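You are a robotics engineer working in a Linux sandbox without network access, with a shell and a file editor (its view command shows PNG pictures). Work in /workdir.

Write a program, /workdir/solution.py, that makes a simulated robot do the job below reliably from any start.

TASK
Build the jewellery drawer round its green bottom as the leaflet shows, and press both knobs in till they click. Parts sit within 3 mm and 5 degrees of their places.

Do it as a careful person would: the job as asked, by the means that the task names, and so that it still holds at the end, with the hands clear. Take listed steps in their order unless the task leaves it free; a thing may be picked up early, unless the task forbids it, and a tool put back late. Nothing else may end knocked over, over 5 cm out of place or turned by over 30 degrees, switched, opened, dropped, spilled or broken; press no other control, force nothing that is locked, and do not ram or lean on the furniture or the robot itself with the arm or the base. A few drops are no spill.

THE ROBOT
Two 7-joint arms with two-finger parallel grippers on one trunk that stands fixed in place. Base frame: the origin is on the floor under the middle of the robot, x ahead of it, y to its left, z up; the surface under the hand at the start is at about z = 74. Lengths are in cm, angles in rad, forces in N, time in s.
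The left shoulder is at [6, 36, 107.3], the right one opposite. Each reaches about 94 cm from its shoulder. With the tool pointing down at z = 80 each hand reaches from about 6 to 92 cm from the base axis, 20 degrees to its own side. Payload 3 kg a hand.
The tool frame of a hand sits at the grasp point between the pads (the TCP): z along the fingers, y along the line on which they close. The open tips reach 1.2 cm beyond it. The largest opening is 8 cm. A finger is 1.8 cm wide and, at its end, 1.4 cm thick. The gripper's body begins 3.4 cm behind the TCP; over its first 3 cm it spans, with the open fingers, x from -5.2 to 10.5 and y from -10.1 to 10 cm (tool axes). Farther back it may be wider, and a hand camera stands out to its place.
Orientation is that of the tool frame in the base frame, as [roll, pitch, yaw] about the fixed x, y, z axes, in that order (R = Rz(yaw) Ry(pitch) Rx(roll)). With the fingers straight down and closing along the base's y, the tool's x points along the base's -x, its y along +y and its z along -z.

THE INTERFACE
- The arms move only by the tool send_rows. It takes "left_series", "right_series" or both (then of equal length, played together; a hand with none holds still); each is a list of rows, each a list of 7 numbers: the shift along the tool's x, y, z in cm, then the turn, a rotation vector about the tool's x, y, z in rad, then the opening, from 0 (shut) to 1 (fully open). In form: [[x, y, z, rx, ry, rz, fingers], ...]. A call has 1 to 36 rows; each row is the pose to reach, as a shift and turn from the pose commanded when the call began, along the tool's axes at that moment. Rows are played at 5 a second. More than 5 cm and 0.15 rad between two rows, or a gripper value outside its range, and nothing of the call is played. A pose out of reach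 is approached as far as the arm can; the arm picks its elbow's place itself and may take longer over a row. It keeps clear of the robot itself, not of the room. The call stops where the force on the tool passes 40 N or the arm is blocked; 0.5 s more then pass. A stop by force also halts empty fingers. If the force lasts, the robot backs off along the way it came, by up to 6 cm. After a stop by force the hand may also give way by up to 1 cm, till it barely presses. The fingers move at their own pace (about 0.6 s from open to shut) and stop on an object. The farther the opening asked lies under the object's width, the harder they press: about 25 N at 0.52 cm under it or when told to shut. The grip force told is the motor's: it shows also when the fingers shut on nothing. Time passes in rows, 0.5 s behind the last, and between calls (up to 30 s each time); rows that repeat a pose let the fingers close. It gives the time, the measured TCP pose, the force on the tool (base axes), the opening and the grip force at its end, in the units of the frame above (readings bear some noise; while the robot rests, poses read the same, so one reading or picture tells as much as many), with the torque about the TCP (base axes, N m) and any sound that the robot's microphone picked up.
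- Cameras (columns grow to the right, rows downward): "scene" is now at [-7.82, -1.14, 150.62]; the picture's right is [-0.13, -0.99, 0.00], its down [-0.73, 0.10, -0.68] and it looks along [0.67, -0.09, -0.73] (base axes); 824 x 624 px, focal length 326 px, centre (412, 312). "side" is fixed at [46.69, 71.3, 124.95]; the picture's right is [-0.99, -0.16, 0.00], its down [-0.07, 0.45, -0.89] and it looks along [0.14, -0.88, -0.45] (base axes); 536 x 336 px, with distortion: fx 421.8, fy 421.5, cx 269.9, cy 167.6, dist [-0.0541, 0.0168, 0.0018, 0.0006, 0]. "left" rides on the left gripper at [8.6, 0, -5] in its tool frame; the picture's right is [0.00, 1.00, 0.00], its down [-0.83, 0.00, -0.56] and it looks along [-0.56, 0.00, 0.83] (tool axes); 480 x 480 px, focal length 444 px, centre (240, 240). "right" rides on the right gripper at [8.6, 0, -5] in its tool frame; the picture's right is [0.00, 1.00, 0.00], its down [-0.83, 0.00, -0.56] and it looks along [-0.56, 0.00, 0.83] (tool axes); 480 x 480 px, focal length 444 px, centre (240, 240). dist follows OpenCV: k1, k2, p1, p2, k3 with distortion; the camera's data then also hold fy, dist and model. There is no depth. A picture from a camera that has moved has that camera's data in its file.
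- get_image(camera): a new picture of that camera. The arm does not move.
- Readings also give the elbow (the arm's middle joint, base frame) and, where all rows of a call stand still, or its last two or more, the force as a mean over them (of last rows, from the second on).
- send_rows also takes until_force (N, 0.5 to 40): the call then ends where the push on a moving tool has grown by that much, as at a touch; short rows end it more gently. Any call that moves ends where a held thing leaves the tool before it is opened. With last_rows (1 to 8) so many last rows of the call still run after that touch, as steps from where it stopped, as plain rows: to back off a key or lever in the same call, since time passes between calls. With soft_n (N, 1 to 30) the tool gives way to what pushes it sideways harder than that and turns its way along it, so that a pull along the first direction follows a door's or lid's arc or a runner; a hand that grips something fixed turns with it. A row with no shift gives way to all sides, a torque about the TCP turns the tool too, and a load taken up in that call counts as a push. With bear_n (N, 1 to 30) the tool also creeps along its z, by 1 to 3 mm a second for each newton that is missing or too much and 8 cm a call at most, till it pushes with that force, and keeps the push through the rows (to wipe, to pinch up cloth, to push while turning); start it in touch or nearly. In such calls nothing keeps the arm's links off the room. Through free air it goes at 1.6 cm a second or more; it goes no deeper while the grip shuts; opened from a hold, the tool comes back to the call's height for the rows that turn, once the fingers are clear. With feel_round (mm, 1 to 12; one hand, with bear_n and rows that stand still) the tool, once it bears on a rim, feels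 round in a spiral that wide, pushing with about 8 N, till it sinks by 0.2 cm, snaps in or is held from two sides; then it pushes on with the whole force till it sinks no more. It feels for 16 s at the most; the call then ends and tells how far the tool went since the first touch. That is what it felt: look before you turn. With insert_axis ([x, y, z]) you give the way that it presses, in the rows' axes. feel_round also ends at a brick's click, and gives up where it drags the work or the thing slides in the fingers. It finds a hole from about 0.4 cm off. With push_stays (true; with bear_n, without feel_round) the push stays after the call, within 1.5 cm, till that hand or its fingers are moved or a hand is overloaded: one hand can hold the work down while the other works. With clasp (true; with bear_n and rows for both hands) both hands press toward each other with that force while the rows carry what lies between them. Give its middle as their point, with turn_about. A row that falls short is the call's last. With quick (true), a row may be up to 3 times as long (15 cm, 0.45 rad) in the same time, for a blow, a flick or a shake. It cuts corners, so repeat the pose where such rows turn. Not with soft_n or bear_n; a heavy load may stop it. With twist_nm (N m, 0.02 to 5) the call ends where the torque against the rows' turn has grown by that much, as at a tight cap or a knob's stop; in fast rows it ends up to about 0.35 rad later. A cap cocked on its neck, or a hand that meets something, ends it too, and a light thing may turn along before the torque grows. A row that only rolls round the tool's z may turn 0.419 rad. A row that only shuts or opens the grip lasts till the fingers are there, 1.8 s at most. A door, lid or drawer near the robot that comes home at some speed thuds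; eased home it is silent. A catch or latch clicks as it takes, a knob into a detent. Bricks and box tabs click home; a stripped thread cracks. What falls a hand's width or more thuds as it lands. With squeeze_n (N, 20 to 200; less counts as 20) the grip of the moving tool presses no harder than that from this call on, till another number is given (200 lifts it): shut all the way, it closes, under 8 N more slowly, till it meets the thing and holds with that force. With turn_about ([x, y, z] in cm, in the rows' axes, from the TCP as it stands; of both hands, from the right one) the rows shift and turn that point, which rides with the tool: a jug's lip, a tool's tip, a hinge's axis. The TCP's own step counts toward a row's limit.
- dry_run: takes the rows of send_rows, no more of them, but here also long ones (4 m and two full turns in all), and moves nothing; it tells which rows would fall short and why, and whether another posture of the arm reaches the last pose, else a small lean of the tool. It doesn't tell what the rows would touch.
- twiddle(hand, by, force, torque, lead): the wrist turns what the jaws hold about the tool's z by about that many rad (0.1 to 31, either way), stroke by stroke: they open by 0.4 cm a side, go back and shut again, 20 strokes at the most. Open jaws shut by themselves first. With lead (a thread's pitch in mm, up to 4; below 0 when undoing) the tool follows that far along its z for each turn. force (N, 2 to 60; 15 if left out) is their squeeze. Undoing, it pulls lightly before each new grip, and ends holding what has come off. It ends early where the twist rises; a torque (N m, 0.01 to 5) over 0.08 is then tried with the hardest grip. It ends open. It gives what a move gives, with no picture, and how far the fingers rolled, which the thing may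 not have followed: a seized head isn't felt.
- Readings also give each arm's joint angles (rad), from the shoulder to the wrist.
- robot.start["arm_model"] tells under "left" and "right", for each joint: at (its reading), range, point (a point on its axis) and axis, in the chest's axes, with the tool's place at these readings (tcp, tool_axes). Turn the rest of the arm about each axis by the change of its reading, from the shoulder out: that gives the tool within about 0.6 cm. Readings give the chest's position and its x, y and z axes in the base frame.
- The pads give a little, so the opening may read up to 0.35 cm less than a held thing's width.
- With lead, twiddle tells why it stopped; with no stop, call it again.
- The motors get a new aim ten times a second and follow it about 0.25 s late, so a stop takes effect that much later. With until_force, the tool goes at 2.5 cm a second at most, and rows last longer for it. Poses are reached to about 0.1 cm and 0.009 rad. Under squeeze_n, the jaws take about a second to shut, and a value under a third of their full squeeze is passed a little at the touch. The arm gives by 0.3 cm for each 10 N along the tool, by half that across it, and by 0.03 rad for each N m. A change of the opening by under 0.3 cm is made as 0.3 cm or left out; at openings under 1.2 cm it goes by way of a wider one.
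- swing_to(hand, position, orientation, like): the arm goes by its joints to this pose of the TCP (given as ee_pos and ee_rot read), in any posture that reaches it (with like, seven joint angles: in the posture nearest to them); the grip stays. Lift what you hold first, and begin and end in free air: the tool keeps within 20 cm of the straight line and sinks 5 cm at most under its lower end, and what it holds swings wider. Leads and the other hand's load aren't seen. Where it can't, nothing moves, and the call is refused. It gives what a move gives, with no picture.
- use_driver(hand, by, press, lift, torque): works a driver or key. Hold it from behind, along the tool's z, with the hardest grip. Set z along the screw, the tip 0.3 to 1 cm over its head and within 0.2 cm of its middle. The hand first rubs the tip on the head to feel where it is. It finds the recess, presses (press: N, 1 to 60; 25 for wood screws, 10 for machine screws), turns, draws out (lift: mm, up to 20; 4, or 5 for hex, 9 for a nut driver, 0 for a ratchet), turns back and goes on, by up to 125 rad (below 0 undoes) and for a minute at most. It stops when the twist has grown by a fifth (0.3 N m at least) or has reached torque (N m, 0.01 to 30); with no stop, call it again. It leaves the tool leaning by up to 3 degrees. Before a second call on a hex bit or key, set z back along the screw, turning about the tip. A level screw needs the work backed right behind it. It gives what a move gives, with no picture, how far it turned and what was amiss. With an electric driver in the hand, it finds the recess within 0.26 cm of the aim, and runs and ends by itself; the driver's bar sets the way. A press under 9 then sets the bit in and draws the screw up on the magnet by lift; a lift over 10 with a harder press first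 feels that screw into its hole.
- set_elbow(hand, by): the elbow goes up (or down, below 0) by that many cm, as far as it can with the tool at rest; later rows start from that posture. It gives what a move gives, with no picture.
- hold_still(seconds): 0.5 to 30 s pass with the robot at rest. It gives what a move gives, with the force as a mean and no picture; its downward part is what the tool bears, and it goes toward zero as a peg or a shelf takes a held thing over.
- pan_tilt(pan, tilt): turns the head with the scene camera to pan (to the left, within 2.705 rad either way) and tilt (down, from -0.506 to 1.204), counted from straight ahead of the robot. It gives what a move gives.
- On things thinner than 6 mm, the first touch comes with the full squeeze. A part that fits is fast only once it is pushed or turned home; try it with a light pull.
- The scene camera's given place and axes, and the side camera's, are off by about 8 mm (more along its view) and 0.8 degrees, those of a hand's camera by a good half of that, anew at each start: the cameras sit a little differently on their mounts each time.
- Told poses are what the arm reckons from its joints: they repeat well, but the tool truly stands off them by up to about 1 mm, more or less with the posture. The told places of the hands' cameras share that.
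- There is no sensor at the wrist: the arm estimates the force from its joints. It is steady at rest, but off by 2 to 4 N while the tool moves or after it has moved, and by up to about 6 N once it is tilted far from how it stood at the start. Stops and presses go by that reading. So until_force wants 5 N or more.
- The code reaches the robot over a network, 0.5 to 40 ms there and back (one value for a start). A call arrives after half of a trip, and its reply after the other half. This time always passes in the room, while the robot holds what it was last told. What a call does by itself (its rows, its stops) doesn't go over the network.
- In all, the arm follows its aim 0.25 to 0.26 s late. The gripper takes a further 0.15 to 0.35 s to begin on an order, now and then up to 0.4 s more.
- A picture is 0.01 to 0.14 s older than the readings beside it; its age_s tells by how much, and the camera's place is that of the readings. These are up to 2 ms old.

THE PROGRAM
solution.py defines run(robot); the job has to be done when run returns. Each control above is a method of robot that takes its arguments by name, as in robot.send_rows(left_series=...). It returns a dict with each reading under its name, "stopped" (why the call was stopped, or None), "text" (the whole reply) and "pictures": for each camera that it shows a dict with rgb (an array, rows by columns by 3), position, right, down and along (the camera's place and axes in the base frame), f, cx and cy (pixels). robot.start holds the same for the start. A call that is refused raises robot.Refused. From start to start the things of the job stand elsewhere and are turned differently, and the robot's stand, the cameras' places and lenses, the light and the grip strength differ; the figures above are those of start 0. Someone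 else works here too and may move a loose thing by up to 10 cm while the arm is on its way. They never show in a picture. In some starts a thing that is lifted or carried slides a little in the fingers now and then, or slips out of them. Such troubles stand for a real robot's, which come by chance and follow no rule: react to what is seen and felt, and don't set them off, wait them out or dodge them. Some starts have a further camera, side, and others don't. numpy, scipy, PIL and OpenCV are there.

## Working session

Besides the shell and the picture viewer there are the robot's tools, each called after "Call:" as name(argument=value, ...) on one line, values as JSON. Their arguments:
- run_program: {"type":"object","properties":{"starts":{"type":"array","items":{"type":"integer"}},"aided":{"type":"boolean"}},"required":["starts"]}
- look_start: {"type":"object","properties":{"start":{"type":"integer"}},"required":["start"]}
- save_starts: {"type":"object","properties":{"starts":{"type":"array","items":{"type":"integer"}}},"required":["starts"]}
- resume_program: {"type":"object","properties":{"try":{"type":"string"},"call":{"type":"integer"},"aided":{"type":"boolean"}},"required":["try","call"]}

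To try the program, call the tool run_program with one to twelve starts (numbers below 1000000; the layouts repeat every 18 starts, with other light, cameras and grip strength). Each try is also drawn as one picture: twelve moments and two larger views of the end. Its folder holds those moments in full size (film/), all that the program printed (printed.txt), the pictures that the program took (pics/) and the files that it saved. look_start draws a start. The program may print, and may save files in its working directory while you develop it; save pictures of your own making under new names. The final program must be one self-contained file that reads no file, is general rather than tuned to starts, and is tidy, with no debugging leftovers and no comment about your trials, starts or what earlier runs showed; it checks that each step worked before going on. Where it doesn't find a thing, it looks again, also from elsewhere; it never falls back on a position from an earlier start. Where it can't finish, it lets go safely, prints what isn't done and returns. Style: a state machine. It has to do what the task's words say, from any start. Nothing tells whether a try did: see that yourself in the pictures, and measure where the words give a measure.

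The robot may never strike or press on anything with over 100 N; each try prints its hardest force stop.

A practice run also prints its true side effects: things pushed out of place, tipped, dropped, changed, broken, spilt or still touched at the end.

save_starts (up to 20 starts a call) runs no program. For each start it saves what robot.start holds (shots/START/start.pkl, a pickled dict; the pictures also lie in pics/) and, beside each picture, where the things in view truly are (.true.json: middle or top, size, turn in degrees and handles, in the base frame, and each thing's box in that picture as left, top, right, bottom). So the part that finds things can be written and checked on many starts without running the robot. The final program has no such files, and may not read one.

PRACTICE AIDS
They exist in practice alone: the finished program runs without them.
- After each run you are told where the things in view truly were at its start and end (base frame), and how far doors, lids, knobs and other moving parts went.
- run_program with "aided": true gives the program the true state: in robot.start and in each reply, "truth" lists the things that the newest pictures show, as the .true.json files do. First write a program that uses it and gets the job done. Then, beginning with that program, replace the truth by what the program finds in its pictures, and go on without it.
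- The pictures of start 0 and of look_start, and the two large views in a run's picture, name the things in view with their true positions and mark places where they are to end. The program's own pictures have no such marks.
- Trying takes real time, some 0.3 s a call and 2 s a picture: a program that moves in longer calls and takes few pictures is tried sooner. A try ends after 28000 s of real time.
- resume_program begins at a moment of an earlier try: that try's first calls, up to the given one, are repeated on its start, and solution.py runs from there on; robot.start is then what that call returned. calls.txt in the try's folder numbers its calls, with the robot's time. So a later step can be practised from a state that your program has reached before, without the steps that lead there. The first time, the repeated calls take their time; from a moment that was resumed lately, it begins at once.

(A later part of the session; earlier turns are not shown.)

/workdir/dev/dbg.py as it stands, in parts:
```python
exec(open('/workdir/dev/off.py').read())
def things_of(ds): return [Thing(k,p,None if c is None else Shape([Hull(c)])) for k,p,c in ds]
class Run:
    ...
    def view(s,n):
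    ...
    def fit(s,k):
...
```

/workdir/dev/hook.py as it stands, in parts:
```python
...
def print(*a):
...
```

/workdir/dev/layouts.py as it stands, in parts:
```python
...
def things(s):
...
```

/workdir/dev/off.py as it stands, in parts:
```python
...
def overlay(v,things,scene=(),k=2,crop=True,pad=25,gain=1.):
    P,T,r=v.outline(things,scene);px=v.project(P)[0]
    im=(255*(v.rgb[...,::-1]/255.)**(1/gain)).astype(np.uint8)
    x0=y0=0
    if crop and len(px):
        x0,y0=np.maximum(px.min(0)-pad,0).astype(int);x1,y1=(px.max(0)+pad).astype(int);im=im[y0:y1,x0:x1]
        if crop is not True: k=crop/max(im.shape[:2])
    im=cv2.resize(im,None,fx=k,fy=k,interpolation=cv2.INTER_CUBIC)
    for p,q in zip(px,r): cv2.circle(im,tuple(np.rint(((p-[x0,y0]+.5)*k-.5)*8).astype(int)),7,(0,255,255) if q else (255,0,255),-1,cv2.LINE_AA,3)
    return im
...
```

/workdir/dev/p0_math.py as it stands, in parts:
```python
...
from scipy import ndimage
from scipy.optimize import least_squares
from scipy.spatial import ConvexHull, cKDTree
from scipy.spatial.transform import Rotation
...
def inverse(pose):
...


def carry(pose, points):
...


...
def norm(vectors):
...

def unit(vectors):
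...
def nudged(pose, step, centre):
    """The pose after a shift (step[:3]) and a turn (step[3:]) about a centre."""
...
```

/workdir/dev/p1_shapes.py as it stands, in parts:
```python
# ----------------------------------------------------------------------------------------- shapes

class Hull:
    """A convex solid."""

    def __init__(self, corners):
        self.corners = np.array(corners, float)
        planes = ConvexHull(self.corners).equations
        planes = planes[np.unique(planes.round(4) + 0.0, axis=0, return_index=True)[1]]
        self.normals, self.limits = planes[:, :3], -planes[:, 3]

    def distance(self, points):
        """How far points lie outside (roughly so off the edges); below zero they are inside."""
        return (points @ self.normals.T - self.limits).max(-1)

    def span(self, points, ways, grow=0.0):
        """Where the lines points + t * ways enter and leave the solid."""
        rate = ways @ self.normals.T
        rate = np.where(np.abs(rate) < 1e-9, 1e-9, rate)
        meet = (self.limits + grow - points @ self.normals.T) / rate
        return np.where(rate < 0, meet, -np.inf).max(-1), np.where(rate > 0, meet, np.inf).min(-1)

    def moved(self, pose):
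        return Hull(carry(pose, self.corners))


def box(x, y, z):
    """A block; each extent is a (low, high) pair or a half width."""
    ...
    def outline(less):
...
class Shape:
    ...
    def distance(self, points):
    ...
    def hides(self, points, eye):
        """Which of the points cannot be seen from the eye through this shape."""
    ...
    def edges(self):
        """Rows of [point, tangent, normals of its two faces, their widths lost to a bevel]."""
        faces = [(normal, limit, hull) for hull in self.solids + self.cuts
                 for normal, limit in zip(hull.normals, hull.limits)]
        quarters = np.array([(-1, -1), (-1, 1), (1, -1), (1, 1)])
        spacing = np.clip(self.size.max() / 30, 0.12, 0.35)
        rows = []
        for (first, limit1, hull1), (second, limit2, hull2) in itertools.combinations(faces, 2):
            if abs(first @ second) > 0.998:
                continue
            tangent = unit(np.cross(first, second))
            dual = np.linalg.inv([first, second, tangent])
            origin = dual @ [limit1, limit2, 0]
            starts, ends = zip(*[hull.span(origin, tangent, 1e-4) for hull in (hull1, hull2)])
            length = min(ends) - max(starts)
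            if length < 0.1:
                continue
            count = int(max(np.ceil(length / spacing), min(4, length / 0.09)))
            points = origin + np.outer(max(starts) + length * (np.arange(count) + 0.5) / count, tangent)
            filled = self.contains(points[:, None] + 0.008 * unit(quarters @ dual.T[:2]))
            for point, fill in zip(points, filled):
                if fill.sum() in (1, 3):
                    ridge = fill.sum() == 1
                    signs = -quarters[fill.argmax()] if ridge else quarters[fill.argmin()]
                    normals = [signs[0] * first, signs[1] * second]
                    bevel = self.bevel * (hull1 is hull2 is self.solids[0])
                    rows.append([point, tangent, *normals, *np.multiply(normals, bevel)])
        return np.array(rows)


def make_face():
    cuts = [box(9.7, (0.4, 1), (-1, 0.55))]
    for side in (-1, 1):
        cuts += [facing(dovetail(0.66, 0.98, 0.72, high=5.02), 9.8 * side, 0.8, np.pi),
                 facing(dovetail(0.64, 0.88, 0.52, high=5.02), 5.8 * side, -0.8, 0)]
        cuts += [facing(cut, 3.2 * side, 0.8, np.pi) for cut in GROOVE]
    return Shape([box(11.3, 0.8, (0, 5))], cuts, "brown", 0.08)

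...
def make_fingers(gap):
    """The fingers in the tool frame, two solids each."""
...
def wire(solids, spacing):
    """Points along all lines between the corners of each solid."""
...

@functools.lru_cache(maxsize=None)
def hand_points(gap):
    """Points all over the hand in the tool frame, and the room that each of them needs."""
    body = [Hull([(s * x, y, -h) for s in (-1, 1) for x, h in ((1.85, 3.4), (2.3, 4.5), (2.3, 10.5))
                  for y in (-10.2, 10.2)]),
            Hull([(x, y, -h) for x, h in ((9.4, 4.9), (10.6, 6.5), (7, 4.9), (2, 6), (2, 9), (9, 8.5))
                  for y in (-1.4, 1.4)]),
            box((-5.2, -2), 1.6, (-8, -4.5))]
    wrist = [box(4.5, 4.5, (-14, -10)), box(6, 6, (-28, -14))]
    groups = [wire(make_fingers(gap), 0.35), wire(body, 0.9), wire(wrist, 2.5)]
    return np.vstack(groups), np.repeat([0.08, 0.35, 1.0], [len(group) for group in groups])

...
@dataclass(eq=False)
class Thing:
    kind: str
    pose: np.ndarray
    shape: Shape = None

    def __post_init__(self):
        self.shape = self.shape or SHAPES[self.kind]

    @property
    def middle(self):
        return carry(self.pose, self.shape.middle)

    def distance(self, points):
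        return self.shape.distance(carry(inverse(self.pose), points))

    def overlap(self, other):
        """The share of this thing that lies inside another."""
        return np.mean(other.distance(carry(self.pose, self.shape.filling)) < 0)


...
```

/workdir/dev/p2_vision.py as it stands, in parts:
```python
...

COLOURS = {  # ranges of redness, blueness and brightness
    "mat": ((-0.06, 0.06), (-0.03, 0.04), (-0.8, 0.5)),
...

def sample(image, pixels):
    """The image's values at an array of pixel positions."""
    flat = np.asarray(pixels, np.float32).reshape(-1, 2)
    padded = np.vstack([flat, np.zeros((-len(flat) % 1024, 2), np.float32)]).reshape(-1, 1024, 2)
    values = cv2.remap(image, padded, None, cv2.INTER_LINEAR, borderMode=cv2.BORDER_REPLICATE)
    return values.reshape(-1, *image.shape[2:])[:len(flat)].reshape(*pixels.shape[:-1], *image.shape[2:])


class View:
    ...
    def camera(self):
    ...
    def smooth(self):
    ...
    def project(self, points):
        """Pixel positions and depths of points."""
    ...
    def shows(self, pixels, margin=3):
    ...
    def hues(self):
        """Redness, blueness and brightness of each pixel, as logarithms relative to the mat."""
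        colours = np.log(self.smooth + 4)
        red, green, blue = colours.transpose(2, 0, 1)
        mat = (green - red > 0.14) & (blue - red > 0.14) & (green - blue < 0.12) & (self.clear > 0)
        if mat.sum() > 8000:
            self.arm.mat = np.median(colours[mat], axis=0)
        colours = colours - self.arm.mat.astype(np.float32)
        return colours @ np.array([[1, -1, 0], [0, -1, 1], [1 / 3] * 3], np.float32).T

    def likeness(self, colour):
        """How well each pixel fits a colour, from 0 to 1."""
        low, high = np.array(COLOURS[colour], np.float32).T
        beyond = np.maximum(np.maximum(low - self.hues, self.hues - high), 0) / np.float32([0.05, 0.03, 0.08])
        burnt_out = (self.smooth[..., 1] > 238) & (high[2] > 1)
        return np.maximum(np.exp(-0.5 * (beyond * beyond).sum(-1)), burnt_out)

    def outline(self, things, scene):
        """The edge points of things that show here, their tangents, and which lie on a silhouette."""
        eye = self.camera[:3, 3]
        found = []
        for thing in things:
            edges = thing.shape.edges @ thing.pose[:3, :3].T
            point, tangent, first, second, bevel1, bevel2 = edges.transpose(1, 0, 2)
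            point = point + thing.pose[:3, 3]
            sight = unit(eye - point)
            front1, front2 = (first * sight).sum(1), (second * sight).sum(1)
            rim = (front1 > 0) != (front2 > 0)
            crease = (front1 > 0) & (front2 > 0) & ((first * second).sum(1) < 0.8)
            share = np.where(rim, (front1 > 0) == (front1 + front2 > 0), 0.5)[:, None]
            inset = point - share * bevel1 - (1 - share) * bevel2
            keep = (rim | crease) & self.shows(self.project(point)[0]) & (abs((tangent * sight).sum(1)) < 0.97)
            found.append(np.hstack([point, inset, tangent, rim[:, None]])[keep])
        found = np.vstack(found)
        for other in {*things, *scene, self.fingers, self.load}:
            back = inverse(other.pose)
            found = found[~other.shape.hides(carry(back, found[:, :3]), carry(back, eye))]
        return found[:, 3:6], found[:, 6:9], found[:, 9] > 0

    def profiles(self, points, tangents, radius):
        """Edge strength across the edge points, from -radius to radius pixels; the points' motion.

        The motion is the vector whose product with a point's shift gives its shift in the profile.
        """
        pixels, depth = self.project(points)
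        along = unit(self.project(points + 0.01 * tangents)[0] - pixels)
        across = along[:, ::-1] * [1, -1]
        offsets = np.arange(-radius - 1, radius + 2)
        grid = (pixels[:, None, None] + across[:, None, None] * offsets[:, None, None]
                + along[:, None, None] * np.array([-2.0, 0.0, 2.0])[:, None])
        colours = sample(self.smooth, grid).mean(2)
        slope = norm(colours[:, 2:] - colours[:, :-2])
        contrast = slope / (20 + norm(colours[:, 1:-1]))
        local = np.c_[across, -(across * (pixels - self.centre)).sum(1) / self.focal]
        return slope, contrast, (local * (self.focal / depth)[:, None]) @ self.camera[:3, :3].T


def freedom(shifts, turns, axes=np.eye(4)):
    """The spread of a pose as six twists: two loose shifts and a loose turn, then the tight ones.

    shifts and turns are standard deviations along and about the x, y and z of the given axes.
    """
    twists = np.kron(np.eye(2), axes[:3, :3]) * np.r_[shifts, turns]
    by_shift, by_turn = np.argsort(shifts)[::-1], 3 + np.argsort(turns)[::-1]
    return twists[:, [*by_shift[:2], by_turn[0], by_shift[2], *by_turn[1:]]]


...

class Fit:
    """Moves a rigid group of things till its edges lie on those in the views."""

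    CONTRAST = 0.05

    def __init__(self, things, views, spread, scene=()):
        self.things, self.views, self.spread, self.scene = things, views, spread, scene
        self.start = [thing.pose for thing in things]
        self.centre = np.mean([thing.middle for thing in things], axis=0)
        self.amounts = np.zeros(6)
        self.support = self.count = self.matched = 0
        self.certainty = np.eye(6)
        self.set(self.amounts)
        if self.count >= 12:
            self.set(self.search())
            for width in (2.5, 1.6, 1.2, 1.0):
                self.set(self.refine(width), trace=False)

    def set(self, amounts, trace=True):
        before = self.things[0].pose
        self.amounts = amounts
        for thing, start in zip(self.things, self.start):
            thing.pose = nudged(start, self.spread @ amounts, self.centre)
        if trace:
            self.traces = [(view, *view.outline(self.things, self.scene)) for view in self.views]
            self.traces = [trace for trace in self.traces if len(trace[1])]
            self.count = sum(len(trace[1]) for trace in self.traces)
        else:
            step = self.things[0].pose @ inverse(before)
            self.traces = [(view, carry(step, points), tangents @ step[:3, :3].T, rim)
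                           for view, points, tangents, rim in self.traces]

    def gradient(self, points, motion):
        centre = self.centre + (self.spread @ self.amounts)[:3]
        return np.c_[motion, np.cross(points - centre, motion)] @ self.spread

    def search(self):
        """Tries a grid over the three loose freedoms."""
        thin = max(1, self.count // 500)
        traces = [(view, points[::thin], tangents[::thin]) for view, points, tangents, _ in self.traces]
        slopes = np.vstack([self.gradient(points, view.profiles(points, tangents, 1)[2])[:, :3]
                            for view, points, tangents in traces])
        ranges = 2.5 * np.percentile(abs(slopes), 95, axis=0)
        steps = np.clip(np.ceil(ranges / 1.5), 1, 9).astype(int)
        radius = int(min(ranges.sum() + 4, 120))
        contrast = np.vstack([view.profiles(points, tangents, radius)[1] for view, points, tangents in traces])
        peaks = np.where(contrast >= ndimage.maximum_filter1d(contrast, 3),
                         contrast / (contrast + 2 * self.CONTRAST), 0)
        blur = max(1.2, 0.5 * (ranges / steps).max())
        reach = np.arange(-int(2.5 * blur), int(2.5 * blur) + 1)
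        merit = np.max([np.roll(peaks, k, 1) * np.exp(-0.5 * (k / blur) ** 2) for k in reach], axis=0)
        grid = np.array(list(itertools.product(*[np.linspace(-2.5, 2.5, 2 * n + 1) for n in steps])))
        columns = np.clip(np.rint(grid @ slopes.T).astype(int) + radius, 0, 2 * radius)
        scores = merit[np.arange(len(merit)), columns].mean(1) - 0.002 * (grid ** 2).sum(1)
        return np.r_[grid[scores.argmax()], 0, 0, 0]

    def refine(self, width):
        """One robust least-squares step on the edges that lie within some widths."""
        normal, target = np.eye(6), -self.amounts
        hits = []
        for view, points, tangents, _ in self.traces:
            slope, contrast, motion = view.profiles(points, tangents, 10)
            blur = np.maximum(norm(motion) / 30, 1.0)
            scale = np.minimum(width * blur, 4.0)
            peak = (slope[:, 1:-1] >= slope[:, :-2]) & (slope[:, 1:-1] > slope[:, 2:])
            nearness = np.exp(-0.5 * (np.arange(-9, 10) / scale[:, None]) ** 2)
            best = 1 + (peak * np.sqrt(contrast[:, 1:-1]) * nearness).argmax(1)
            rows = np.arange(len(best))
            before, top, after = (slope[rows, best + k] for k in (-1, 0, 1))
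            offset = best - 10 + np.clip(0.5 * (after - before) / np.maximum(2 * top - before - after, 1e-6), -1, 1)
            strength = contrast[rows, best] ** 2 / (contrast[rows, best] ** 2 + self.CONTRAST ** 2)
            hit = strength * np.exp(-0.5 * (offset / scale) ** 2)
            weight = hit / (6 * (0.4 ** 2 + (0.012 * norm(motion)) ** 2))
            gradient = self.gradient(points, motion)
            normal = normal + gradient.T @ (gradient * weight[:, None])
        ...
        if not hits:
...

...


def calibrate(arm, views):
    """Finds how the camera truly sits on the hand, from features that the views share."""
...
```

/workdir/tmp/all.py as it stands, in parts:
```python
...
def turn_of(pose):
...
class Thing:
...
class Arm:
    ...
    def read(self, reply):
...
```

```bash
cd /workdir && mkdir -p tmp/old015 && cp dev/p[0-5]*.py dev/hook.py tmp/old015/ && python3 - <<'E'
import re
def sub(f,a,b,n=1):
    s=open(f).read();assert s.count(a)>=1,(f,a);open(f,'w').write(s.replace(a,b) if n==0 else s.replace(a,b,n))
f='dev/p1_shapes.py'
sub(f,'''        return np.array(rows)


def make_face''','''        return np.array(rows)

    @functools.cached_property
    def tints(self):
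        """For each edge, the lowest and highest hues that the surface beside it may have."""
        painted = np.min([solid.distance(self.edges[:, 0]) for solid in self.painted], axis=0) < 0.01
        return np.where(painted[:, None], np.ravel(TINTS[self.colour], "F"), np.ravel(TINTS["wood"], "F"))


def make_face''')
sub(f,'''# ----------------------------------------------------------------------------------------- shapes

''','''# ----------------------------------------------------------------------------------------- shapes

COLOURS = {  # ranges of redness, blueness and brightness, of surfaces that face upward
    "mat": ((-0.06, 0.06), (-0.03, 0.04), (-0.8, 0.5)),
    "green": ((-0.2, 0.05), (-0.22, -0.11), (-0.8, 0.05)),
    "wood": ((0.2, 0.43), (-0.27, -0.08), (0.54, 1.2)),
    "tan": ((0.35, 0.44), (-0.3, -0.23), (0.25, 0.55)),
    "brown": ((0.48, 0.62), (-0.25, -0.12), (-0.35, 0.2)),
    "orange": ((0.56, 0.71), (-0.44, -0.3), (-0.05, 0.42)),
    "red": ((0.6, 1.3), (0.0, 0.18), (-0.7, 0.35)),
    "white": ((0.18, 0.36), (-0.1, 0.04), (0.0, 1.1)),
    "black": ((0.1, 0.5), (-0.18, 0.15), (-3.0, -0.75)),
}
TINTS = {  # the same, of surfaces in any light
    "green": ((-0.2, 0.1), (-0.25, -0.05), (-4, 2)),
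    "wood": ((0.15, 0.52), (-0.33, -0.07), (-4, 2)),
    "tan": ((0.3, 0.52), (-0.36, -0.12), (-4, 2)),
    "brown": ((0.45, 0.7), (-0.34, -0.07), (-4, 0.6)),
    "orange": ((0.57, 0.8), (-0.52, -0.18), (-4, 2)),
    "red": ((0.4, 1.3), (-0.02, 0.2), (-4, 2)),
    "white": ((-1, 1), (-1, 1), (-4, 2)),
    "black": ((0.05, 0.5), (-0.25, 0.1), (-4, -0.4)),
}


''')
sub(f,'''@functools.lru_cache(maxsize=None)
def hand_points(gap):
    """Points all over the hand in the tool frame, and the room that each of them needs."""
    body = [Hull([(s * x, y, -h) for s in (-1, 1) for x, h in ((1.85, 3.4), (2.3, 4.5), (2.3, 10.5))
                  for y in (-10.2, 10.2)]),
            Hull([(x, y, -h) for x, h in ((9.4, 4.9), (10.6, 6.5), (7, 4.9), (2, 6), (2, 9), (9, 8.5))
                  for y in (-1.4, 1.4)]),
            box((-5.2, -2), 1.6, (-8, -4.5))]
    wrist = [box(4.5, 4.5, (-14, -10)), box(6, 6, (-28, -14))]
    groups = [wire(make_fingers(gap), 0.35), wire(body, 0.9), wire(wrist, 2.5)]
''','''PALM = [Hull([(s * x, y, -h) for s in (-1, 1) for x, h in ((1.85, 3.4), (2.3, 4.5), (2.3, 10.5))
              for y in (-10.2, 10.2)]),
        Hull([(x, y, -h) for x, h in ((9.4, 4.9), (10.6, 6.5), (7, 4.9), (2, 6), (2, 9), (9, 8.5))
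              for y in (-1.4, 1.4)]),
        box((-5.2, -2), 1.6, (-8, -4.5))]
WRIST = [box(4.5, 4.5, (-14, -10)), box(6, 6, (-28, -14))]


@functools.lru_cache(maxsize=None)
def hand_points(gap):
    """Points all over the hand in the tool frame, and the room that each of them needs."""
    groups = [wire(make_fingers(gap), 0.35), wire(PALM, 0.9), wire(WRIST, 2.5)]
''')
sub(f,'''class Thing:
    kind: str
    pose: np.ndarray
    shape: Shape = None
''','''class Thing:
    """A steady thing rests flat at a known height; lift is how much higher the pictures have put it."""
    kind: str
    pose: np.ndarray
    shape: Shape = None
    steady: bool = True
    lift: float = 0.0
''')
f='dev/p2_vision.py'
s=open(f).read()
s=s[:s.index('COLOURS = {')]+s[s.index('def sample('):]
open(f,'w').write(s)
sub(f,'''def sample(image, pixels):''','''HUES = np.array([[1, -1, 0], [0, -1, 1], [1 / 3] * 3], np.float32).T


def likeness(hues, low, high):
    """How well hues keep within their ranges, from 0 to 1."""
    beyond = np.maximum(np.maximum(low - hues, hues - high), 0) / np.float32([0.05, 0.03, 0.08])
    return np.exp(-0.5 * (beyond * beyond).sum(-1))


def sample(image, pixels):''')
sub(f,'''        colours = colours - self.arm.mat.astype(np.float32)
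        return colours @ np.array([[1, -1, 0], [0, -1, 1], [1 / 3] * 3], np.float32).T

    def likeness(self, colour):
        """How well each pixel fits a colour, from 0 to 1."""
        low, high = np.array(COLOURS[colour], np.float32).T
        beyond = np.maximum(np.maximum(low - self.hues, self.hues - high), 0) / np.float32([0.05, 0.03, 0.08])
        burnt_out = (self.smooth[..., 1] > 238) & (high[2] > 1)
        return np.maximum(np.exp(-0.5 * (beyond * beyond).sum(-1)), burnt_out)
''','''        return (colours - self.arm.mat.astype(np.float32)) @ HUES

    def likeness(self, colour):
        """How well each pixel fits a colour."""
        low, high = np.array(COLOURS[colour], np.float32).T
        return np.maximum(likeness(self.hues, low, high), (self.smooth[..., 1] > 238) & (high[2] > 1))
''')
s=open(f).read()
a=s.index('    def outline(self');b=s.index('def freedom(')
s=s[:a]+'''    def outline(self, things, scene):
        """The edge points of things that show here: rows of point, tangent, tints and a silhouette flag."""
        eye = self.camera[:3, 3]
        found = []
        for thing in things:
            edges = thing.shape.edges @ thing.pose[:3, :3].T
            point, tangent, first, second, bevel1, bevel2 = edges.transpose(1, 0, 2)
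            point = point + thing.pose[:3, 3]
            sight = unit(eye - point)
            front1, front2 = (first * sight).sum(1), (second * sight).sum(1)
            rim = (front1 > 0) != (front2 > 0)
            crease = (front1 > 0) & (front2 > 0) & ((first * second).sum(1) < 0.8)
            share = np.where(rim, (front1 > 0) == (front1 + front2 > 0), 0.5)[:, None]
            inset = point - share * bevel1 - (1 - share) * bevel2
            keep = (rim | crease) & self.shows(self.project(point)[0]) & (abs((tangent * sight).sum(1)) < 0.97)
            tangent = tangent * np.copysign(1, (np.cross(sight, tangent) * (first + second)).sum(1))[:, None]
            found.append(np.c_[point, inset, tangent, thing.shape.tints, rim][keep])
        found = np.vstack(found)
        for other in {*things, *scene, self.fingers, self.load}:
            back = inverse(other.pose)
            found = found[~other.shape.hides(carry(back, found[:, :3]), carry(back, eye))]
        return found[:, 3:]

    def motion(self, trace):
        """Where edge points show, the way across their edges, and how their shifts move them that way."""
        pixels, depth = self.project(trace[:, :3])
        across = unit(self.project(trace[:, :3] + 0.01 * trace[:, 3:6])[0] - pixels)[:, ::-1] * [1, -1]
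        local = np.c_[across, -(across * (pixels - self.centre)).sum(1) / self.focal]
        return pixels, across, (local * (self.focal / depth)[:, None]) @ self.camera[:3, :3].T

    def profiles(self, trace, radius):
        """From -radius to radius pixels across edge points: slope, contrast and how well the colour suits."""
        pixels, across, _ = self.motion(trace)
        grid = (pixels[:, None, None] + across[:, None, None] * np.arange(-radius - 3, radius + 4)[:, None, None]
                + (across[:, ::-1] * [1, -1])[:, None, None] * np.array([-2.0, 0.0, 2.0])[:, None])
        colours = sample(self.smooth, grid).mean(2)
        slope = norm(colours[:, 4:-2] - colours[:, 2:-4])
        suits = likeness(sample(self.hues, grid).mean(2), trace[:, None, 6:9], trace[:, None, 9:12])
        suits = np.maximum(suits, (colours.max(2) > 245) & (trace[:, 11:12] > 1))
        suits = np.minimum(suits[:, :-6], np.maximum(suits[:, 6:], trace[:, 12:]))
        return slope, slope / (20 + norm(colours[:, 3:-3])), 0.2 + 0.8 * suits


'''+s[b:]
a=s.index('class Fit:');b=s.index('def calibrate(')
s=s[:a]+'''class Fit:
    """Moves a rigid group of things till its edges lie on those in the views.

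    support is the share of the edges that are seen where they should be; weakest is that share
    among the edges that pin down the least certain of the loose shifts.
    """

    CONTRAST = 0.05

    def __init__(self, things, views, spread, scene=()):
        self.things, self.views, self.spread, self.scene = things, views, spread, scene
        self.start = [thing.pose for thing in things]
        self.centre = np.mean([thing.middle for thing in things], axis=0)
        self.support = self.weakest = 0.0
        self.set(np.zeros(6))
        if self.count >= 12:
            self.set(self.search())
            for width in (2.5, 1.6, 1.2, 1.0):
                self.set(self.refine(width), trace=False)

    def set(self, amounts, trace=True):
        before = self.things[0].pose
        self.amounts, self.step = amounts, self.spread @ amounts
        for thing, start in zip(self.things, self.start):
            thing.pose = nudged(start, self.step, self.centre)
        if trace:
            traces = [(view, view.outline(self.things, self.scene)) for view in self.views]
            self.traces = [pair for pair in traces if len(pair[1])]
            self.count = sum(len(trace) for _, trace in traces)
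        else:
            step = self.things[0].pose @ inverse(before)
            for _, trace in self.traces:
                trace[:, :3], trace[:, 3:6] = carry(step, trace[:, :3]), trace[:, 3:6] @ step[:3, :3].T

    def gradient(self, view, trace):
        """How many pixels each edge point moves for each freedom, and for each cm across its edge."""
        motion = view.motion(trace)[2]
        return np.c_[motion, np.cross(trace[:, :3] - self.centre - self.step[:3], motion)] @ self.spread, norm(motion)

    def search(self):
        """Tries a grid over the three loose freedoms."""
        traces = [(view, trace[::max(1, self.count // 500)]) for view, trace in self.traces]
        slopes = np.vstack([self.gradient(view, trace)[0][:, :3] for view, trace in traces])
        ranges = 2.5 * np.percentile(abs(slopes), 95, axis=0)
        steps = np.clip(np.ceil(ranges / 1.5), 1, 9).astype(int)
        radius = int(min(2.5 * abs(slopes).sum(1).max() + 4, 120))
        _, contrast, suits = np.hstack([view.profiles(trace, radius) for view, trace in traces])
        peaks = suits * (contrast >= ndimage.maximum_filter1d(contrast, 3)) * contrast / (contrast + 2 * self.CONTRAST)
        blur = max(1.2, 0.5 * (ranges / steps).max())
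        reach = np.arange(-int(2.5 * blur), int(2.5 * blur) + 1)
        merit = np.max([np.roll(peaks, k, 1) * np.exp(-0.5 * (k / blur) ** 2) for k in reach], axis=0)
        grid = np.array(list(itertools.product(*[np.linspace(-2.5, 2.5, 2 * n + 1) for n in steps])))
        columns = np.clip(np.rint(grid @ slopes.T).astype(int) + radius, 0, 2 * radius)
        scores = merit[np.arange(len(merit)), columns].mean(1) - 0.002 * (grid ** 2).sum(1)
        return np.r_[grid[scores.argmax()], 0, 0, 0]

    def refine(self, width):
        """One robust least-squares step on the edges that lie within some widths."""
        if not self.traces:
            return self.amounts
        gradient, pixels = map(np.concatenate, zip(*[self.gradient(view, trace) for view, trace in self.traces]))
        slope, contrast, suits = np.hstack([view.profiles(trace, 10) for view, trace in self.traces])
        scale = np.minimum(width * np.maximum(pixels / 30, 1.0), 4.0)
        peak = (slope[:, 1:-1] >= slope[:, :-2]) & (slope[:, 1:-1] > slope[:, 2:])
        nearness = np.exp(-0.5 * (np.arange(-9, 10) / scale[:, None]) ** 2)
        rows, best = np.arange(len(slope)), 1 + (peak * np.sqrt(contrast * suits)[:, 1:-1] * nearness).argmax(1)
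        before, top, after = (slope[rows, best + k] for k in (-1, 0, 1))
        offset = best - 10 + np.clip(0.5 * (after - before) / np.maximum(2 * top - before - after, 1e-6), -1, 1)
        strength = contrast[rows, best] ** 2 / (contrast[rows, best] ** 2 + self.CONTRAST ** 2)
        hit = suits[rows, best] * strength * np.exp(-0.5 * (offset / scale) ** 2)
        weighted = gradient.T * hit / (6 * (0.4 ** 2 + (0.012 * pixels) ** 2))
        shifts = gradient[:, :2] / pixels[:, None] / norm(self.spread[:, :2].T)
        self.support = hit.mean()
        self.weakest = eigvalsh(shifts.T * hit @ shifts, shifts.T @ shifts + 0.2 * np.eye(2))[0]
        return self.amounts + np.linalg.solve(np.eye(6) + weighted @ gradient, weighted @ offset - self.amounts)

    def undo(self):
        for thing, start in zip(self.things, self.start):
            thing.pose = start


'''+s[b:]
open(f,'w').write(s)
sub('dev/p0_math.py','from scipy.optimize import least_squares\n','from scipy.linalg import eigvalsh\nfrom scipy.optimize import least_squares, linprog\n')
sub('dev/off.py',"P,T,r=v.outline(things,scene);px","tr=v.outline(things,scene);P,r=tr[:,:3],tr[:,12]>0;px")
E
export OMP_NUM_THREADS=1 OPENBLAS_NUM_THREADS=1; cat > tmp/q.py <<'E'
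exec(open('/workdir/dev/dbg.py').read())
import collections
for pre in sys.argv[1:]:
    R=Run(pre)
    for n in sorted(R.V)[:20]: R.view(n).hues
    t0=time.time();S=collections.defaultdict(list)
    for k in range(len(R.F)):
        T,V,Sc,f=R.fit(k);old=[t.pose for t in T]
        for t,p in zip(T,f['start']): t.pose=p
        F=Fit(T,V,f['spread'],Sc)
        d=norm(carry(T[0].pose,T[0].shape.corners)-carry(old[0],T[0].shape.corners)).max()
        key=(T[0].kind if len(T)==1 else 'group',f['state'],'res' if abs(f['spread'][3:5]).max()<1e-4 else 'held')
        S[key].append((F.support,F.weakest))
        if d>0.12: print(pre,k,key,f['views'],'sup %.2f weak %.2f d %.2f'%(F.support,F.weakest,d),F.step)
    print(time.time()-t0)
    for k in sorted(S): a=np.array(S[k]);print(k,len(a),np.percentile(a[:,0],[0,50,100]).round(2),np.percentile(a[:,1],[0,50,100]).round(2))
E
python3 tmp/q.py 015_start0 015_start24
```

```text
015_start0 11 ('face', 'pick', 'res') [126] sup 0.03 weak 0.03 d 1.24 [-0.649  0.435  0.032 -0.    -0.    -0.007]
015_start0 22 ('face', 'place', 'held') [160] sup 0.79 weak 0.63 d 0.14 [-0.002 -0.025 -0.056 -0.012 -0.001  0.   ]
015_start0 25 ('face', 'place', 'held') [162] sup 0.80 weak 0.67 d 0.14 [ 0.025 -0.008 -0.095 -0.017 -0.     0.001]
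015_start0 87 ('long divider', 'place', 'held') [284] sup 0.75 weak 0.48 d 0.15 [-0.011  0.015 -0.027 -0.004 -0.    -0.001]
015_start0 88 ('long divider', 'place', 'held') [284] sup 0.75 weak 0.48 d 0.28 [-0.013  0.028 -0.059 -0.009 -0.001 -0.001]
015_start0 90 ('long divider', 'place', 'held') [286] sup 0.73 weak 0.49 d 0.12 [-0.022 -0.004  0.003 -0.005 -0.    -0.001]
015_start0 91 ('long divider', 'place', 'held') [286] sup 0.73 weak 0.49 d 0.19 [-0.021 -0.017 -0.007 -0.01  -0.    -0.001]
015_start0 97 ('short divider', 'pick', 'res') [307] sup 0.66 weak 0.61 d 0.50 [-0.102 -0.078  0.     0.    -0.    -0.002]
015_start0 116 ('short divider', 'place', 'held') [349] sup 0.33 weak 0.02 d 0.48 [ 0.191  0.012 -0.166  0.001  0.004  0.002]
015_start0 119 ('short divider', 'place', 'held') [358] sup 0.27 weak 0.00 d 0.15 [ 0.005  0.026  0.242 -0.    -0.006  0.001]
015_start0 122 ('short divider', 'place', 'held') [370] sup 0.31 weak 0.02 d 0.42 [ 0.062  0.023 -0.031  0.001 -0.003  0.002]
015_start0 125 ('short divider', 'place', 'held') [378] sup 0.27 weak 0.00 d 0.56 [-0.002  0.016  0.059  0.    -0.006  0.001]
015_start0 128 ('short divider', 'place', 'held') [386] sup 0.44 weak 0.00 d 0.17 [-0.     0.002 -0.133  0.001  0.011  0.   ]
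015_start0 134 ('short divider', 'place', 'held') [409] sup 0.38 weak 0.07 d 0.21 [ 0.123  0.019 -0.214  0.001  0.006  0.001]
8.770226240158081
('bottom', 'check', 'res') 4 [0.76 0.82 0.96] [0.72 0.79 0.96]
('bottom', 'place', 'res') 2 [0.49 0.51 0.53] [0. 0. 0.]
('bottom', 'slide_bottom', 'res') 15 [0.84 0.97 0.97] [0.69 0.97 0.97]
('end', 'check', 'held') 1 [0.85 0.85 0.85] [0.71 0.71 0.71]
('end', 'check', 'res') 2 [0.77 0.77 0.78] [0.69 0.7  0.71]
('end', 'pick', 'held') 3 [0.93 0.94 0.94] [0.62 0.62 0.62]
('end', 'pick', 'res') 2 [0.89 0.89 0.89] [0.86 0.86 0.87]
('end', 'place', 'held') 4 [0.91 0.93 0.95] [0.6  0.61 0.62]
('face', 'check', 'held') 1 [0.72 0.72 0.72] [0.67 0.67 0.67]
('face', 'check', 'res') 4 [0.65 0.68 0.75] [0.62 0.63 0.72]
('face', 'pick', 'held') 3 [0.82 0.85 0.85] [0.6  0.61 0.7 ]
('face', 'pick', 'res') 3 [0.03 0.77 0.78] [0.03 0.68 0.71]
('face', 'place', 'held') 4 [0.79 0.8  0.8 ] [0.55 0.64 0.67]
('group', 'check', 'res') 4 [0.68 0.7  0.83] [0.66 0.67 0.81]
('group', 'place', 'res') 19 [0.4  0.51 0.77] [0.37 0.46 0.61]
('left side', 'check', 'held') 1 [0.74 0.74 0.74] [0.73 0.73 0.73]
('left side', 'check', 'res') 3 [0.69 0.71 0.71] [0.61 0.64 0.64]
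('left side', 'pick', 'held') 3 [0.9  0.91 0.91] [0.52 0.57 0.58]
('left side', 'pick', 'res') 2 [0.89 0.89 0.9 ] [0.74 0.74 0.75]
('left side', 'place', 'held') 4 [0.84 0.85 0.85] [0.44 0.52 0.56]
('long divider', 'check', 'held') 1 [0.78 0.78 0.78] [0.75 0.75 0.75]
('long divider', 'check', 'res') 2 [0.76 0.76 0.76] [0.75 0.75 0.75]
('long divider', 'pick', 'held') 3 [0.64 0.65 0.66] [0.5 0.5 0.5]
('long divider', 'pick', 'res') 2 [0.66 0.67 0.68] [0.62 0.63 0.64]
('long divider', 'place', 'held') 4 [0.73 0.74 0.75] [0.48 0.49 0.49]
('right side', 'check', 'held') 1 [0.73 0.73 0.73] [0.73 0.73 0.73]
('right side', 'check', 'res') 2 [0.73 0.73 0.73] [0.66 0.66 0.66]
('right side', 'pick', 'held') 3 [0.84 0.84 0.85] [0.3  0.32 0.45]
('right side', 'pick', 'res') 2 [0.84 0.85 0.87] [0.7  0.72 0.75]
('right side', 'place', 'held') 4 [0.83 0.84 0.85] [0.46 0.46 0.47]
('short divider', 'pick', 'held') 3 [0.59 0.6  0.6 ] [0.02 0.03 0.03]
('short divider', 'pick', 'res') 3 [0.59 0.59 0.66] [0.16 0.18 0.61]
('short divider', 'place', 'held') 22 [0.17 0.34 0.72] [0.   0.02 0.07]
015_start24 16 ('face', 'place', 'held') [127] sup 0.80 weak 0.66 d 0.60 [-0.012 -0.04  -0.134 -0.022 -0.001  0.   ]
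015_start24 65 ('end', 'pick', 'held') [217] sup 0.89 weak 0.66 d 0.44 [ 0.008 -0.084  0.074  0.002  0.     0.   ]
015_start24 69 ('end', 'place', 'held') [223] sup 0.82 weak 0.65 d 0.17 [ 0.015 -0.089  0.087 -0.007 -0.001 -0.001]
015_start24 70 ('end', 'place', 'held') [223] sup 0.82 weak 0.65 d 0.25 [ 0.02  -0.14   0.129 -0.007 -0.    -0.001]
015_start24 106 ('short divider', 'pick', 'res') [306] sup 0.60 weak 0.59 d 0.37 [ 0.076  0.026  0.077 -0.    -0.    -0.001]
015_start24 110 ('short divider', 'pick', 'held') [312] sup 0.72 weak 0.46 d 0.48 [ 0.185  0.001  0.079  0.    -0.005 -0.   ]
015_start24 115 ('short divider', 'place', 'held') [318] sup 0.70 weak 0.56 d 0.13 [ 0.224  0.014  0.149  0.    -0.011 -0.   ]
015_start24 168 ('roll', 'check', 'held') [428, 430] sup 0.58 weak 0.31 d 0.14 [-0.005  0.039 -0.007  0.006 -0.     0.   ]
015_start24 231 ('knob', 'place', 'held') [547] sup 0.71 weak 0.44 d 0.13 [ 0.012 -0.071  0.068 -0.031 -0.018 -0.   ]
015_start24 243 ('knob', 'place', 'held') [567] sup 0.46 weak 0.23 d 0.23 [ 0.048  0.084 -0.079 -0.152  0.141  0.   ]
015_start24 266 ('knob', 'place', 'held') [618] sup 0.70 weak 0.47 d 0.16 [ 0.021 -0.011  0.035 -0.07  -0.041  0.   ]
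015_start24 267 ('knob', 'place', 'held') [618] sup 0.82 weak 0.52 d 0.18 [ 0.044 -0.052  0.001  0.031  0.019 -0.   ]
015_start24 307 ('pull', 'check', 'held') [715, 717] sup 0.75 weak 0.69 d 0.14 [ 0.001  0.064 -0.11   0.001 -0.02   0.003]
19.606723308563232
('bottom', 'check', 'res') 4 [0.78 0.88 0.98] [0.76 0.86 0.98]
('bottom', 'place', 'res') 2 [0.49 0.54 0.59] [0. 0. 0.]
('bottom', 'slide_bottom', 'res') 10 [0.84 0.98 0.99] [0.8  0.98 0.99]
('cover', 'check', 'held') 2 [0.67 0.77 0.87] [0.69 0.75 0.81]
('cover', 'check', 'res') 4 [0.62 0.72 0.81] [0.52 0.65 0.78]
('cover', 'pick', 'held') 9 [0.86 0.87 0.88] [0.8  0.83 0.85]
('cover', 'pick', 'res') 6 [0.82 0.85 0.88] [0.68 0.81 0.83]
('cover', 'place', 'held') 12 [0.8  0.83 0.86] [0.75 0.79 0.82]
('end', 'check', 'held') 1 [0.77 0.77 0.77] [0.6 0.6 0.6]
('end', 'check', 'res') 2 [0.7 0.7 0.7] [0.66 0.66 0.67]
('end', 'pick', 'held') 3 [0.86 0.88 0.89] [0.65 0.66 0.66]
('end', 'pick', 'res') 2 [0.86 0.87 0.88] [0.82 0.83 0.84]
('end', 'place', 'held') 4 [0.74 0.81 0.82] [0.32 0.64 0.65]
('face', 'check', 'held') 1 [0.72 0.72 0.72] [0.63 0.63 0.63]
('face', 'check', 'res') 4 [0.66 0.72 0.72] [0.64 0.64 0.69]
('face', 'pick', 'held') 3 [0.8  0.81 0.81] [0.56 0.58 0.67]
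('face', 'pick', 'res') 2 [0.77 0.77 0.77] [0.69 0.7  0.7 ]
('face', 'place', 'held') 4 [0.79 0.82 0.84] [0.57 0.62 0.69]
('group', 'check', 'res') 16 [0.55 0.64 0.82] [0.5  0.61 0.81]
('group', 'place', 'res') 33 [0.48 0.6  0.76] [0.45 0.54 0.68]
('knob', 'check', 'held') 2 [0.75 0.76 0.76] [0.69 0.73 0.77]
('knob', 'check', 'res') 4 [0.74 0.74 0.76] [0.72 0.72 0.73]
('knob', 'pick', 'held') 15 [0.72 0.75 0.9 ] [0.31 0.51 0.57]
('knob', 'pick', 'res') 10 [0.56 0.72 0.83] [0.46 0.59 0.81]
('knob', 'place', 'held') 20 [0.41 0.72 0.82] [0.22 0.45 0.56]
('left side', 'check', 'held') 1 [0.78 0.78 0.78] [0.79 0.79 0.79]
('left side', 'check', 'res') 3 [0.77 0.77 0.77] [0.69 0.7  0.7 ]
('left side', 'pick', 'held') 3 [0.91 0.91 0.92] [0.59 0.6  0.6 ]
('left side', 'pick', 'res') 2 [0.77 0.85 0.92] [0.64 0.71 0.77]
('left side', 'place', 'held') 4 [0.88 0.89 0.89] [0.58 0.62 0.66]
('long divider', 'check', 'held') 1 [0.78 0.78 0.78] [0.67 0.67 0.67]
('long divider', 'check', 'res') 2 [0.75 0.75 0.75] [0.73 0.73 0.73]
('long divider', 'pick', 'held') 3 [0.72 0.72 0.72] [0.53 0.54 0.54]
('long divider', 'pick', 'res') 2 [0.63 0.66 0.69] [0.58 0.61 0.64]
('long divider', 'place', 'held') 4 [0.75 0.76 0.76] [0.52 0.53 0.54]
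('pillow', 'check', 'held') 1 [0.67 0.67 0.67] [0.68 0.68 0.68]
('pillow', 'check', 'res') 2 [0.64 0.64 0.65] [0.62 0.62 0.62]
('pillow', 'pick', 'held') 3 [0.64 0.64 0.65] [0.62 0.64 0.65]
('pillow', 'pick', 'res') 2 [0.64 0.68 0.72] [0.63 0.66 0.7 ]
('pillow', 'place', 'held') 4 [0.55 0.57 0.57] [0.47 0.52 0.56]
('pull', 'check', 'held') 2 [0.75 0.75 0.75] [0.68 0.68 0.69]
('pull', 'check', 'res') 4 [0.64 0.67 0.69] [0.56 0.63 0.67]
('pull', 'pick', 'held') 9 [0.54 0.66 0.68] [0.66 0.67 0.7 ]
('pull', 'pick', 'res') 6 [0.54 0.67 0.82] [0.47 0.61 0.77]
('pull', 'place', 'held') 12 [0.63 0.67 0.82] [0.67 0.72 0.76]
('right side', 'check', 'held') 1 [0.73 0.73 0.73] [0.71 0.71 0.71]
('right side', 'check', 'res') 2 [0.7 0.7 0.7] [0.6  0.61 0.61]
('right side', 'pick', 'held') 3 [0.89 0.9  0.91] [0.48 0.49 0.49]
('right side', 'pick', 'res') 2 [0.82 0.85 0.88] [0.63 0.66 0.69]
('right side', 'place', 'held') 4 [0.85 0.86 0.86] [0.51 0.54 0.56]
('roll', 'check', 'held') 3 [0.58 0.66 0.68] [0.31 0.42 0.44]
('roll', 'check', 'res') 6 [0.44 0.48 0.57] [0.12 0.15 0.42]
('roll', 'pick', 'held') 9 [0.87 0.9  0.93] [0.78 0.81 0.86]
('roll', 'pick', 'res') 6 [0.74 0.76 0.84] [0.7  0.74 0.8 ]
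('roll', 'place', 'held') 14 [0.81 0.87 0.94] [0.71 0.77 0.85]
('short divider', 'check', 'held') 2 [0.88 0.91 0.94] [0.8  0.85 0.9 ]
('short divider', 'check', 'res') 4 [0.85 0.86 0.87] [0.22 0.59 0.61]
('short divider', 'pick', 'held') 6 [0.6  0.75 0.78] [0.07 0.54 0.62]
('short divider', 'pick', 'res') 4 [0.6  0.62 0.68] [0.47 0.59 0.66]
('short divider', 'place', 'held') 8 [0.61 0.68 0.72] [0.53 0.61 0.66]
('stand', 'place', 'res') 4 [0.77 0.82 0.87] [0.64 0.75 0.8 ]
```

```bash
cd /workdir && export OMP_NUM_THREADS=1 OPENBLAS_NUM_THREADS=1; cat > tmp/q.py <<'E'
exec(open('/workdir/dev/dbg.py').read())
def est(v,held,kind,Sc,slide,turn):
    p=Thing(kind,v.tool@held);F=Fit([p],[v],freedom((slide,.02,slide),(.002,turn,.002),v.tool),Sc)
    return inverse(v.tool)@p.pose,F
for pre in sys.argv[1:]:
    R=Run(pre)
    for n in sorted(R.V)[:20]: R.view(n).hues
    seen=set();held=None
    for k in range(len(R.F)):
        f=R.F[k]
        if len(f['things'])>1 or abs(f['spread'][3:5]).max()<1e-4 or f['state'] not in('pick','place') or f['views'][0] in seen: continue
        seen.add(f['views'][0]);T,V,Sc,f=R.fit(k);v=V[0];kind=T[0].kind;L=T[0].shape.size.max()
        if f['state']=='pick':
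            T[0].pose=f['start'][0];Fit(T,V,f['spread'],Sc);held=inverse(v.tool)@T[0].pose
            P=[(.12,min(.15/L+.01,.2)),(.4,min(.6/L+.02,.2))]
            B=[est(v,held,kind,Sc,*p) for p in P];print();print(pre[4:],kind,v.arm.name[0],f['views'][0],'%.2f'%B[1][1].support,end=': ');continue
        o=[]
        for p,b in zip(P,B):
            h,F=est(v,held,kind,Sc,*p);D=h@inverse(b[0]);o.append('%3.0f %3.0f %3.0f s%2.0f'%(D[0,3]*100,D[2,3]*100,turn_of(D)[1]*1000,F.support*100))
        print('['+'|'.join(o)+']',end='')
E
python3 tmp/q.py 015_start24 015_start33 015_start19 | cut -c1-200
```

```text
start24 face r 122 0.81: [ -2  -8 -13 s79| -2   5   6 s80][ -2  -8  -8 s84| -2  -5  -5 s83]
start24 left side l 153 0.92: [ -0   1  -6 s89| -0   0  -9 s89][ -4   3  -7 s88| -4   2  -9 s88]
start24 right side l 182 0.91: [ -2  -1  -7 s86| -2  -2  -9 s85][ -1  -5  -5 s85| -0  -7 -10 s86]
start24 end r 217 0.89: [  8  -7   8 s79| 14  -9  13 s80][  3  -6   6 s83|  4  -5   9 s82]
start24 long divider r 247 0.73: [  1  -5   1 s76|  2  -8  -3 s76][  2  -2   1 s77|  3  -4  -0 s77]
start24 short divider l 280 0.78: [  0  -3   2 s61|  1  -2   6 s61][  1  -3   1 s66|  2  -2   5 s66]
start24 short divider l 312 0.65: [ -7  -0 -13 s70|-28  20 -17 s71][-10  -3 -13 s69|-30  14 -21 s70]
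start24 roll r 341 0.90: [  1  29   1 s81| -3  34   7 s82][  4  33   9 s88|  2  35  13 s87][  3  30   8 s88|  2  32  11 s87]
start24 roll r 382 0.88: [ -4   1   1 s86| -4   1   2 s86][  4  -6  -3 s94|  5  -6  -5 s94]
start24 roll r 412 0.93: [ 20  16 -119 s85| 26  16 -144 s86][ 27   9 -128 s86|  3  -4   8 s92]
start24 pillow r 438 0.65: [ -0   1  -0 s57|  0   0   0 s57][  4  -1  -5 s57|  4  -0  -5 s56]
start24 cover r 465 0.86: [  2  -0   1 s84|  3  -0   1 s84][  4  35 -10 s85|  3  35 -10 s85]
start24 cover r 492 0.86: [  1  -1  -9 s80|  0  -1 -10 s80][  1  -2 -14 s85|  1  -2 -14 s85]
start24 cover r 514 0.88: [ -2  -2  -3 s82| -2  -2  -3 s82][ -1  -0  -1 s83| -1  -0  -1 s83]
start24 knob r 540 0.90: [  0  -2  -9 s76| -3   0  -9 s75][  7  -6 -85 s72| -2  -2 -78 s73]
start24 knob r 561 0.75: [  6   6 -106 s54|-15   9  -0 s58][ -5   4  10 s46|-13   9   6 s46]
start24 knob r 588 0.78: [  5   2   3 s78|  5   2   3 s80][ -8   6 -14 s68| -4   4 -10 s67]
start24 knob r 611 0.87: [  1  -0 -11 s80|  3   1 -63 s75][ 16  -5 -115 s71|  0  -3  16 s82]
start24 knob r 635 0.75: [ -6   8 -29 s79| 12  13 -196 s79][ -2   1 -24 s68| 16   7 -193 s69]
start24 pull l 666 0.57: [  1   3   2 s67| -5   7  18 s67][  5   1  -1 s65| -2   6  15 s65]
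start24 pull r 692 0.66: [ -7   3   3 s67| -9   4   6 s67][ -7   3   5 s64| -8   4   7 s64]
start24 pull r 726 0.68: [  1  -0   6 s82|  0   0   6 s82][ -2   1   9 s67| -3   1   9 s67]
start33 knob l 52 0.82: [ 12  -7  -6 s82| 17 -10  -7 s82][  3   1 -11 s63| 13  -3 -76 s65]
start33 face l 82 0.88: [  0   2   2 s89|  0   5   6 s87][  1  -5  -5 s86|  2   4  10 s87]
start33 left side l 111 0.74: [ -2  -4  -3 s80| -4  -0  -4 s80][ -0  -7  -5 s66| -0  -7 -10 s67]
start33 right side r 143 0.90: [ -0  -1  -6 s88| -0  -4 -13 s88][ -0  -0  -8 s90| -1  -4 -14 s90]
start33 end r 176 0.93: [  1  -3   0 s94|  2  -4  -1 s94][  2  -2   0 s94|  3  -4  -1 s94]
start33 long divider r 210 0.94: [  3   1   2 s92|  4   1   5 s92][  0  -4   5 s93|  2  -5   7 s93]
start33 short divider l 241 0.72: [  1  -8  13 s76|  2 -13  13 s79][  1  -6   6 s67|  3  -5  14 s67][ -3 -14  63 s70| -0 -16  75 s71]
start33 short divider l 283 0.82: [ -3   0  -3 s58| -3   1  -3 s58][ -0   2  -2 s66| -0   4  -2 s64]
start33 roll r 314 0.86: [ -5   1   8 s86| -5   1   9 s86][  5  -3   2 s87|  6  -4   1 s86]
start33 roll r 341 0.86: [  3   3   4 s84|  3   3   5 s83][ 11  -5  -4 s90| 12  -6  -5 s91]
start33 roll r 383 0.20: [  5   1 -14 s17|  5 -16  -6 s17][ -5  -5  -3 s15|-17  14   9 s16]
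start33 roll r 407 0.95: [ -3   2  11 s89| 30  15 -145 s89][ 25  15 -129 s81| -1   1   6 s88]
start33 pillow r 433 0.70: [ -2  -2  -1 s68| -2  -2  -2 s68][  0  -2   4 s70|  0  -2   3 s70]
start33 pillow r 456 0.74: [  1  -1  -5 s68|  1  -1  -7 s68][  0   1  -5 s69|  1   1  -7 s69]
start33 cover r 488 0.91: [  1  -2  -6 s83|  1  -2  -5 s83][  1   1  -3 s90|  1   0  -2 s90]
start33 cover r 516 0.91: [  3   0  -3 s85|  3   0  -3 s85][ -1   3  -5 s87| -1   3  -5 s87]
start33 knob r 544 0.83: [ 30 -20 -65 s89| 25  -4 -176 s90]
start19 cover r 72 0.87: [  1  -2   1 s91|  1  -2   1 s91][  4  -2   4 s90|  5  -2   4 s90]
start19 face r 112 0.85: [  2  -5  -3 s81|-15  -5 -39 s80][  0  -1  -0 s77|-18   5 -28 s77]
start19 left side l 142 0.83: [  3  25 -27 s55|  1  -1  -8 s81][ 11  49 -63 s52|  6 -10 -13 s77]
start19 right side l 175 0.81: [ -2  -1  -8 s83| -1  -4 -10 s84][ -2  -5   6 s72|-10  17   6 s70]
start19 end l 208 0.91: [  4   3   2 s79|  5   4   8 s82][  4  -2  -2 s92|  4  -0   1 s93][  3  -4   0 s92|  3  -3   1 s93][  4  -1  -2 s93|  3   0   1 s94][  5  -2  -2 s93|  4   0   2 s94][  4  -2  -
```

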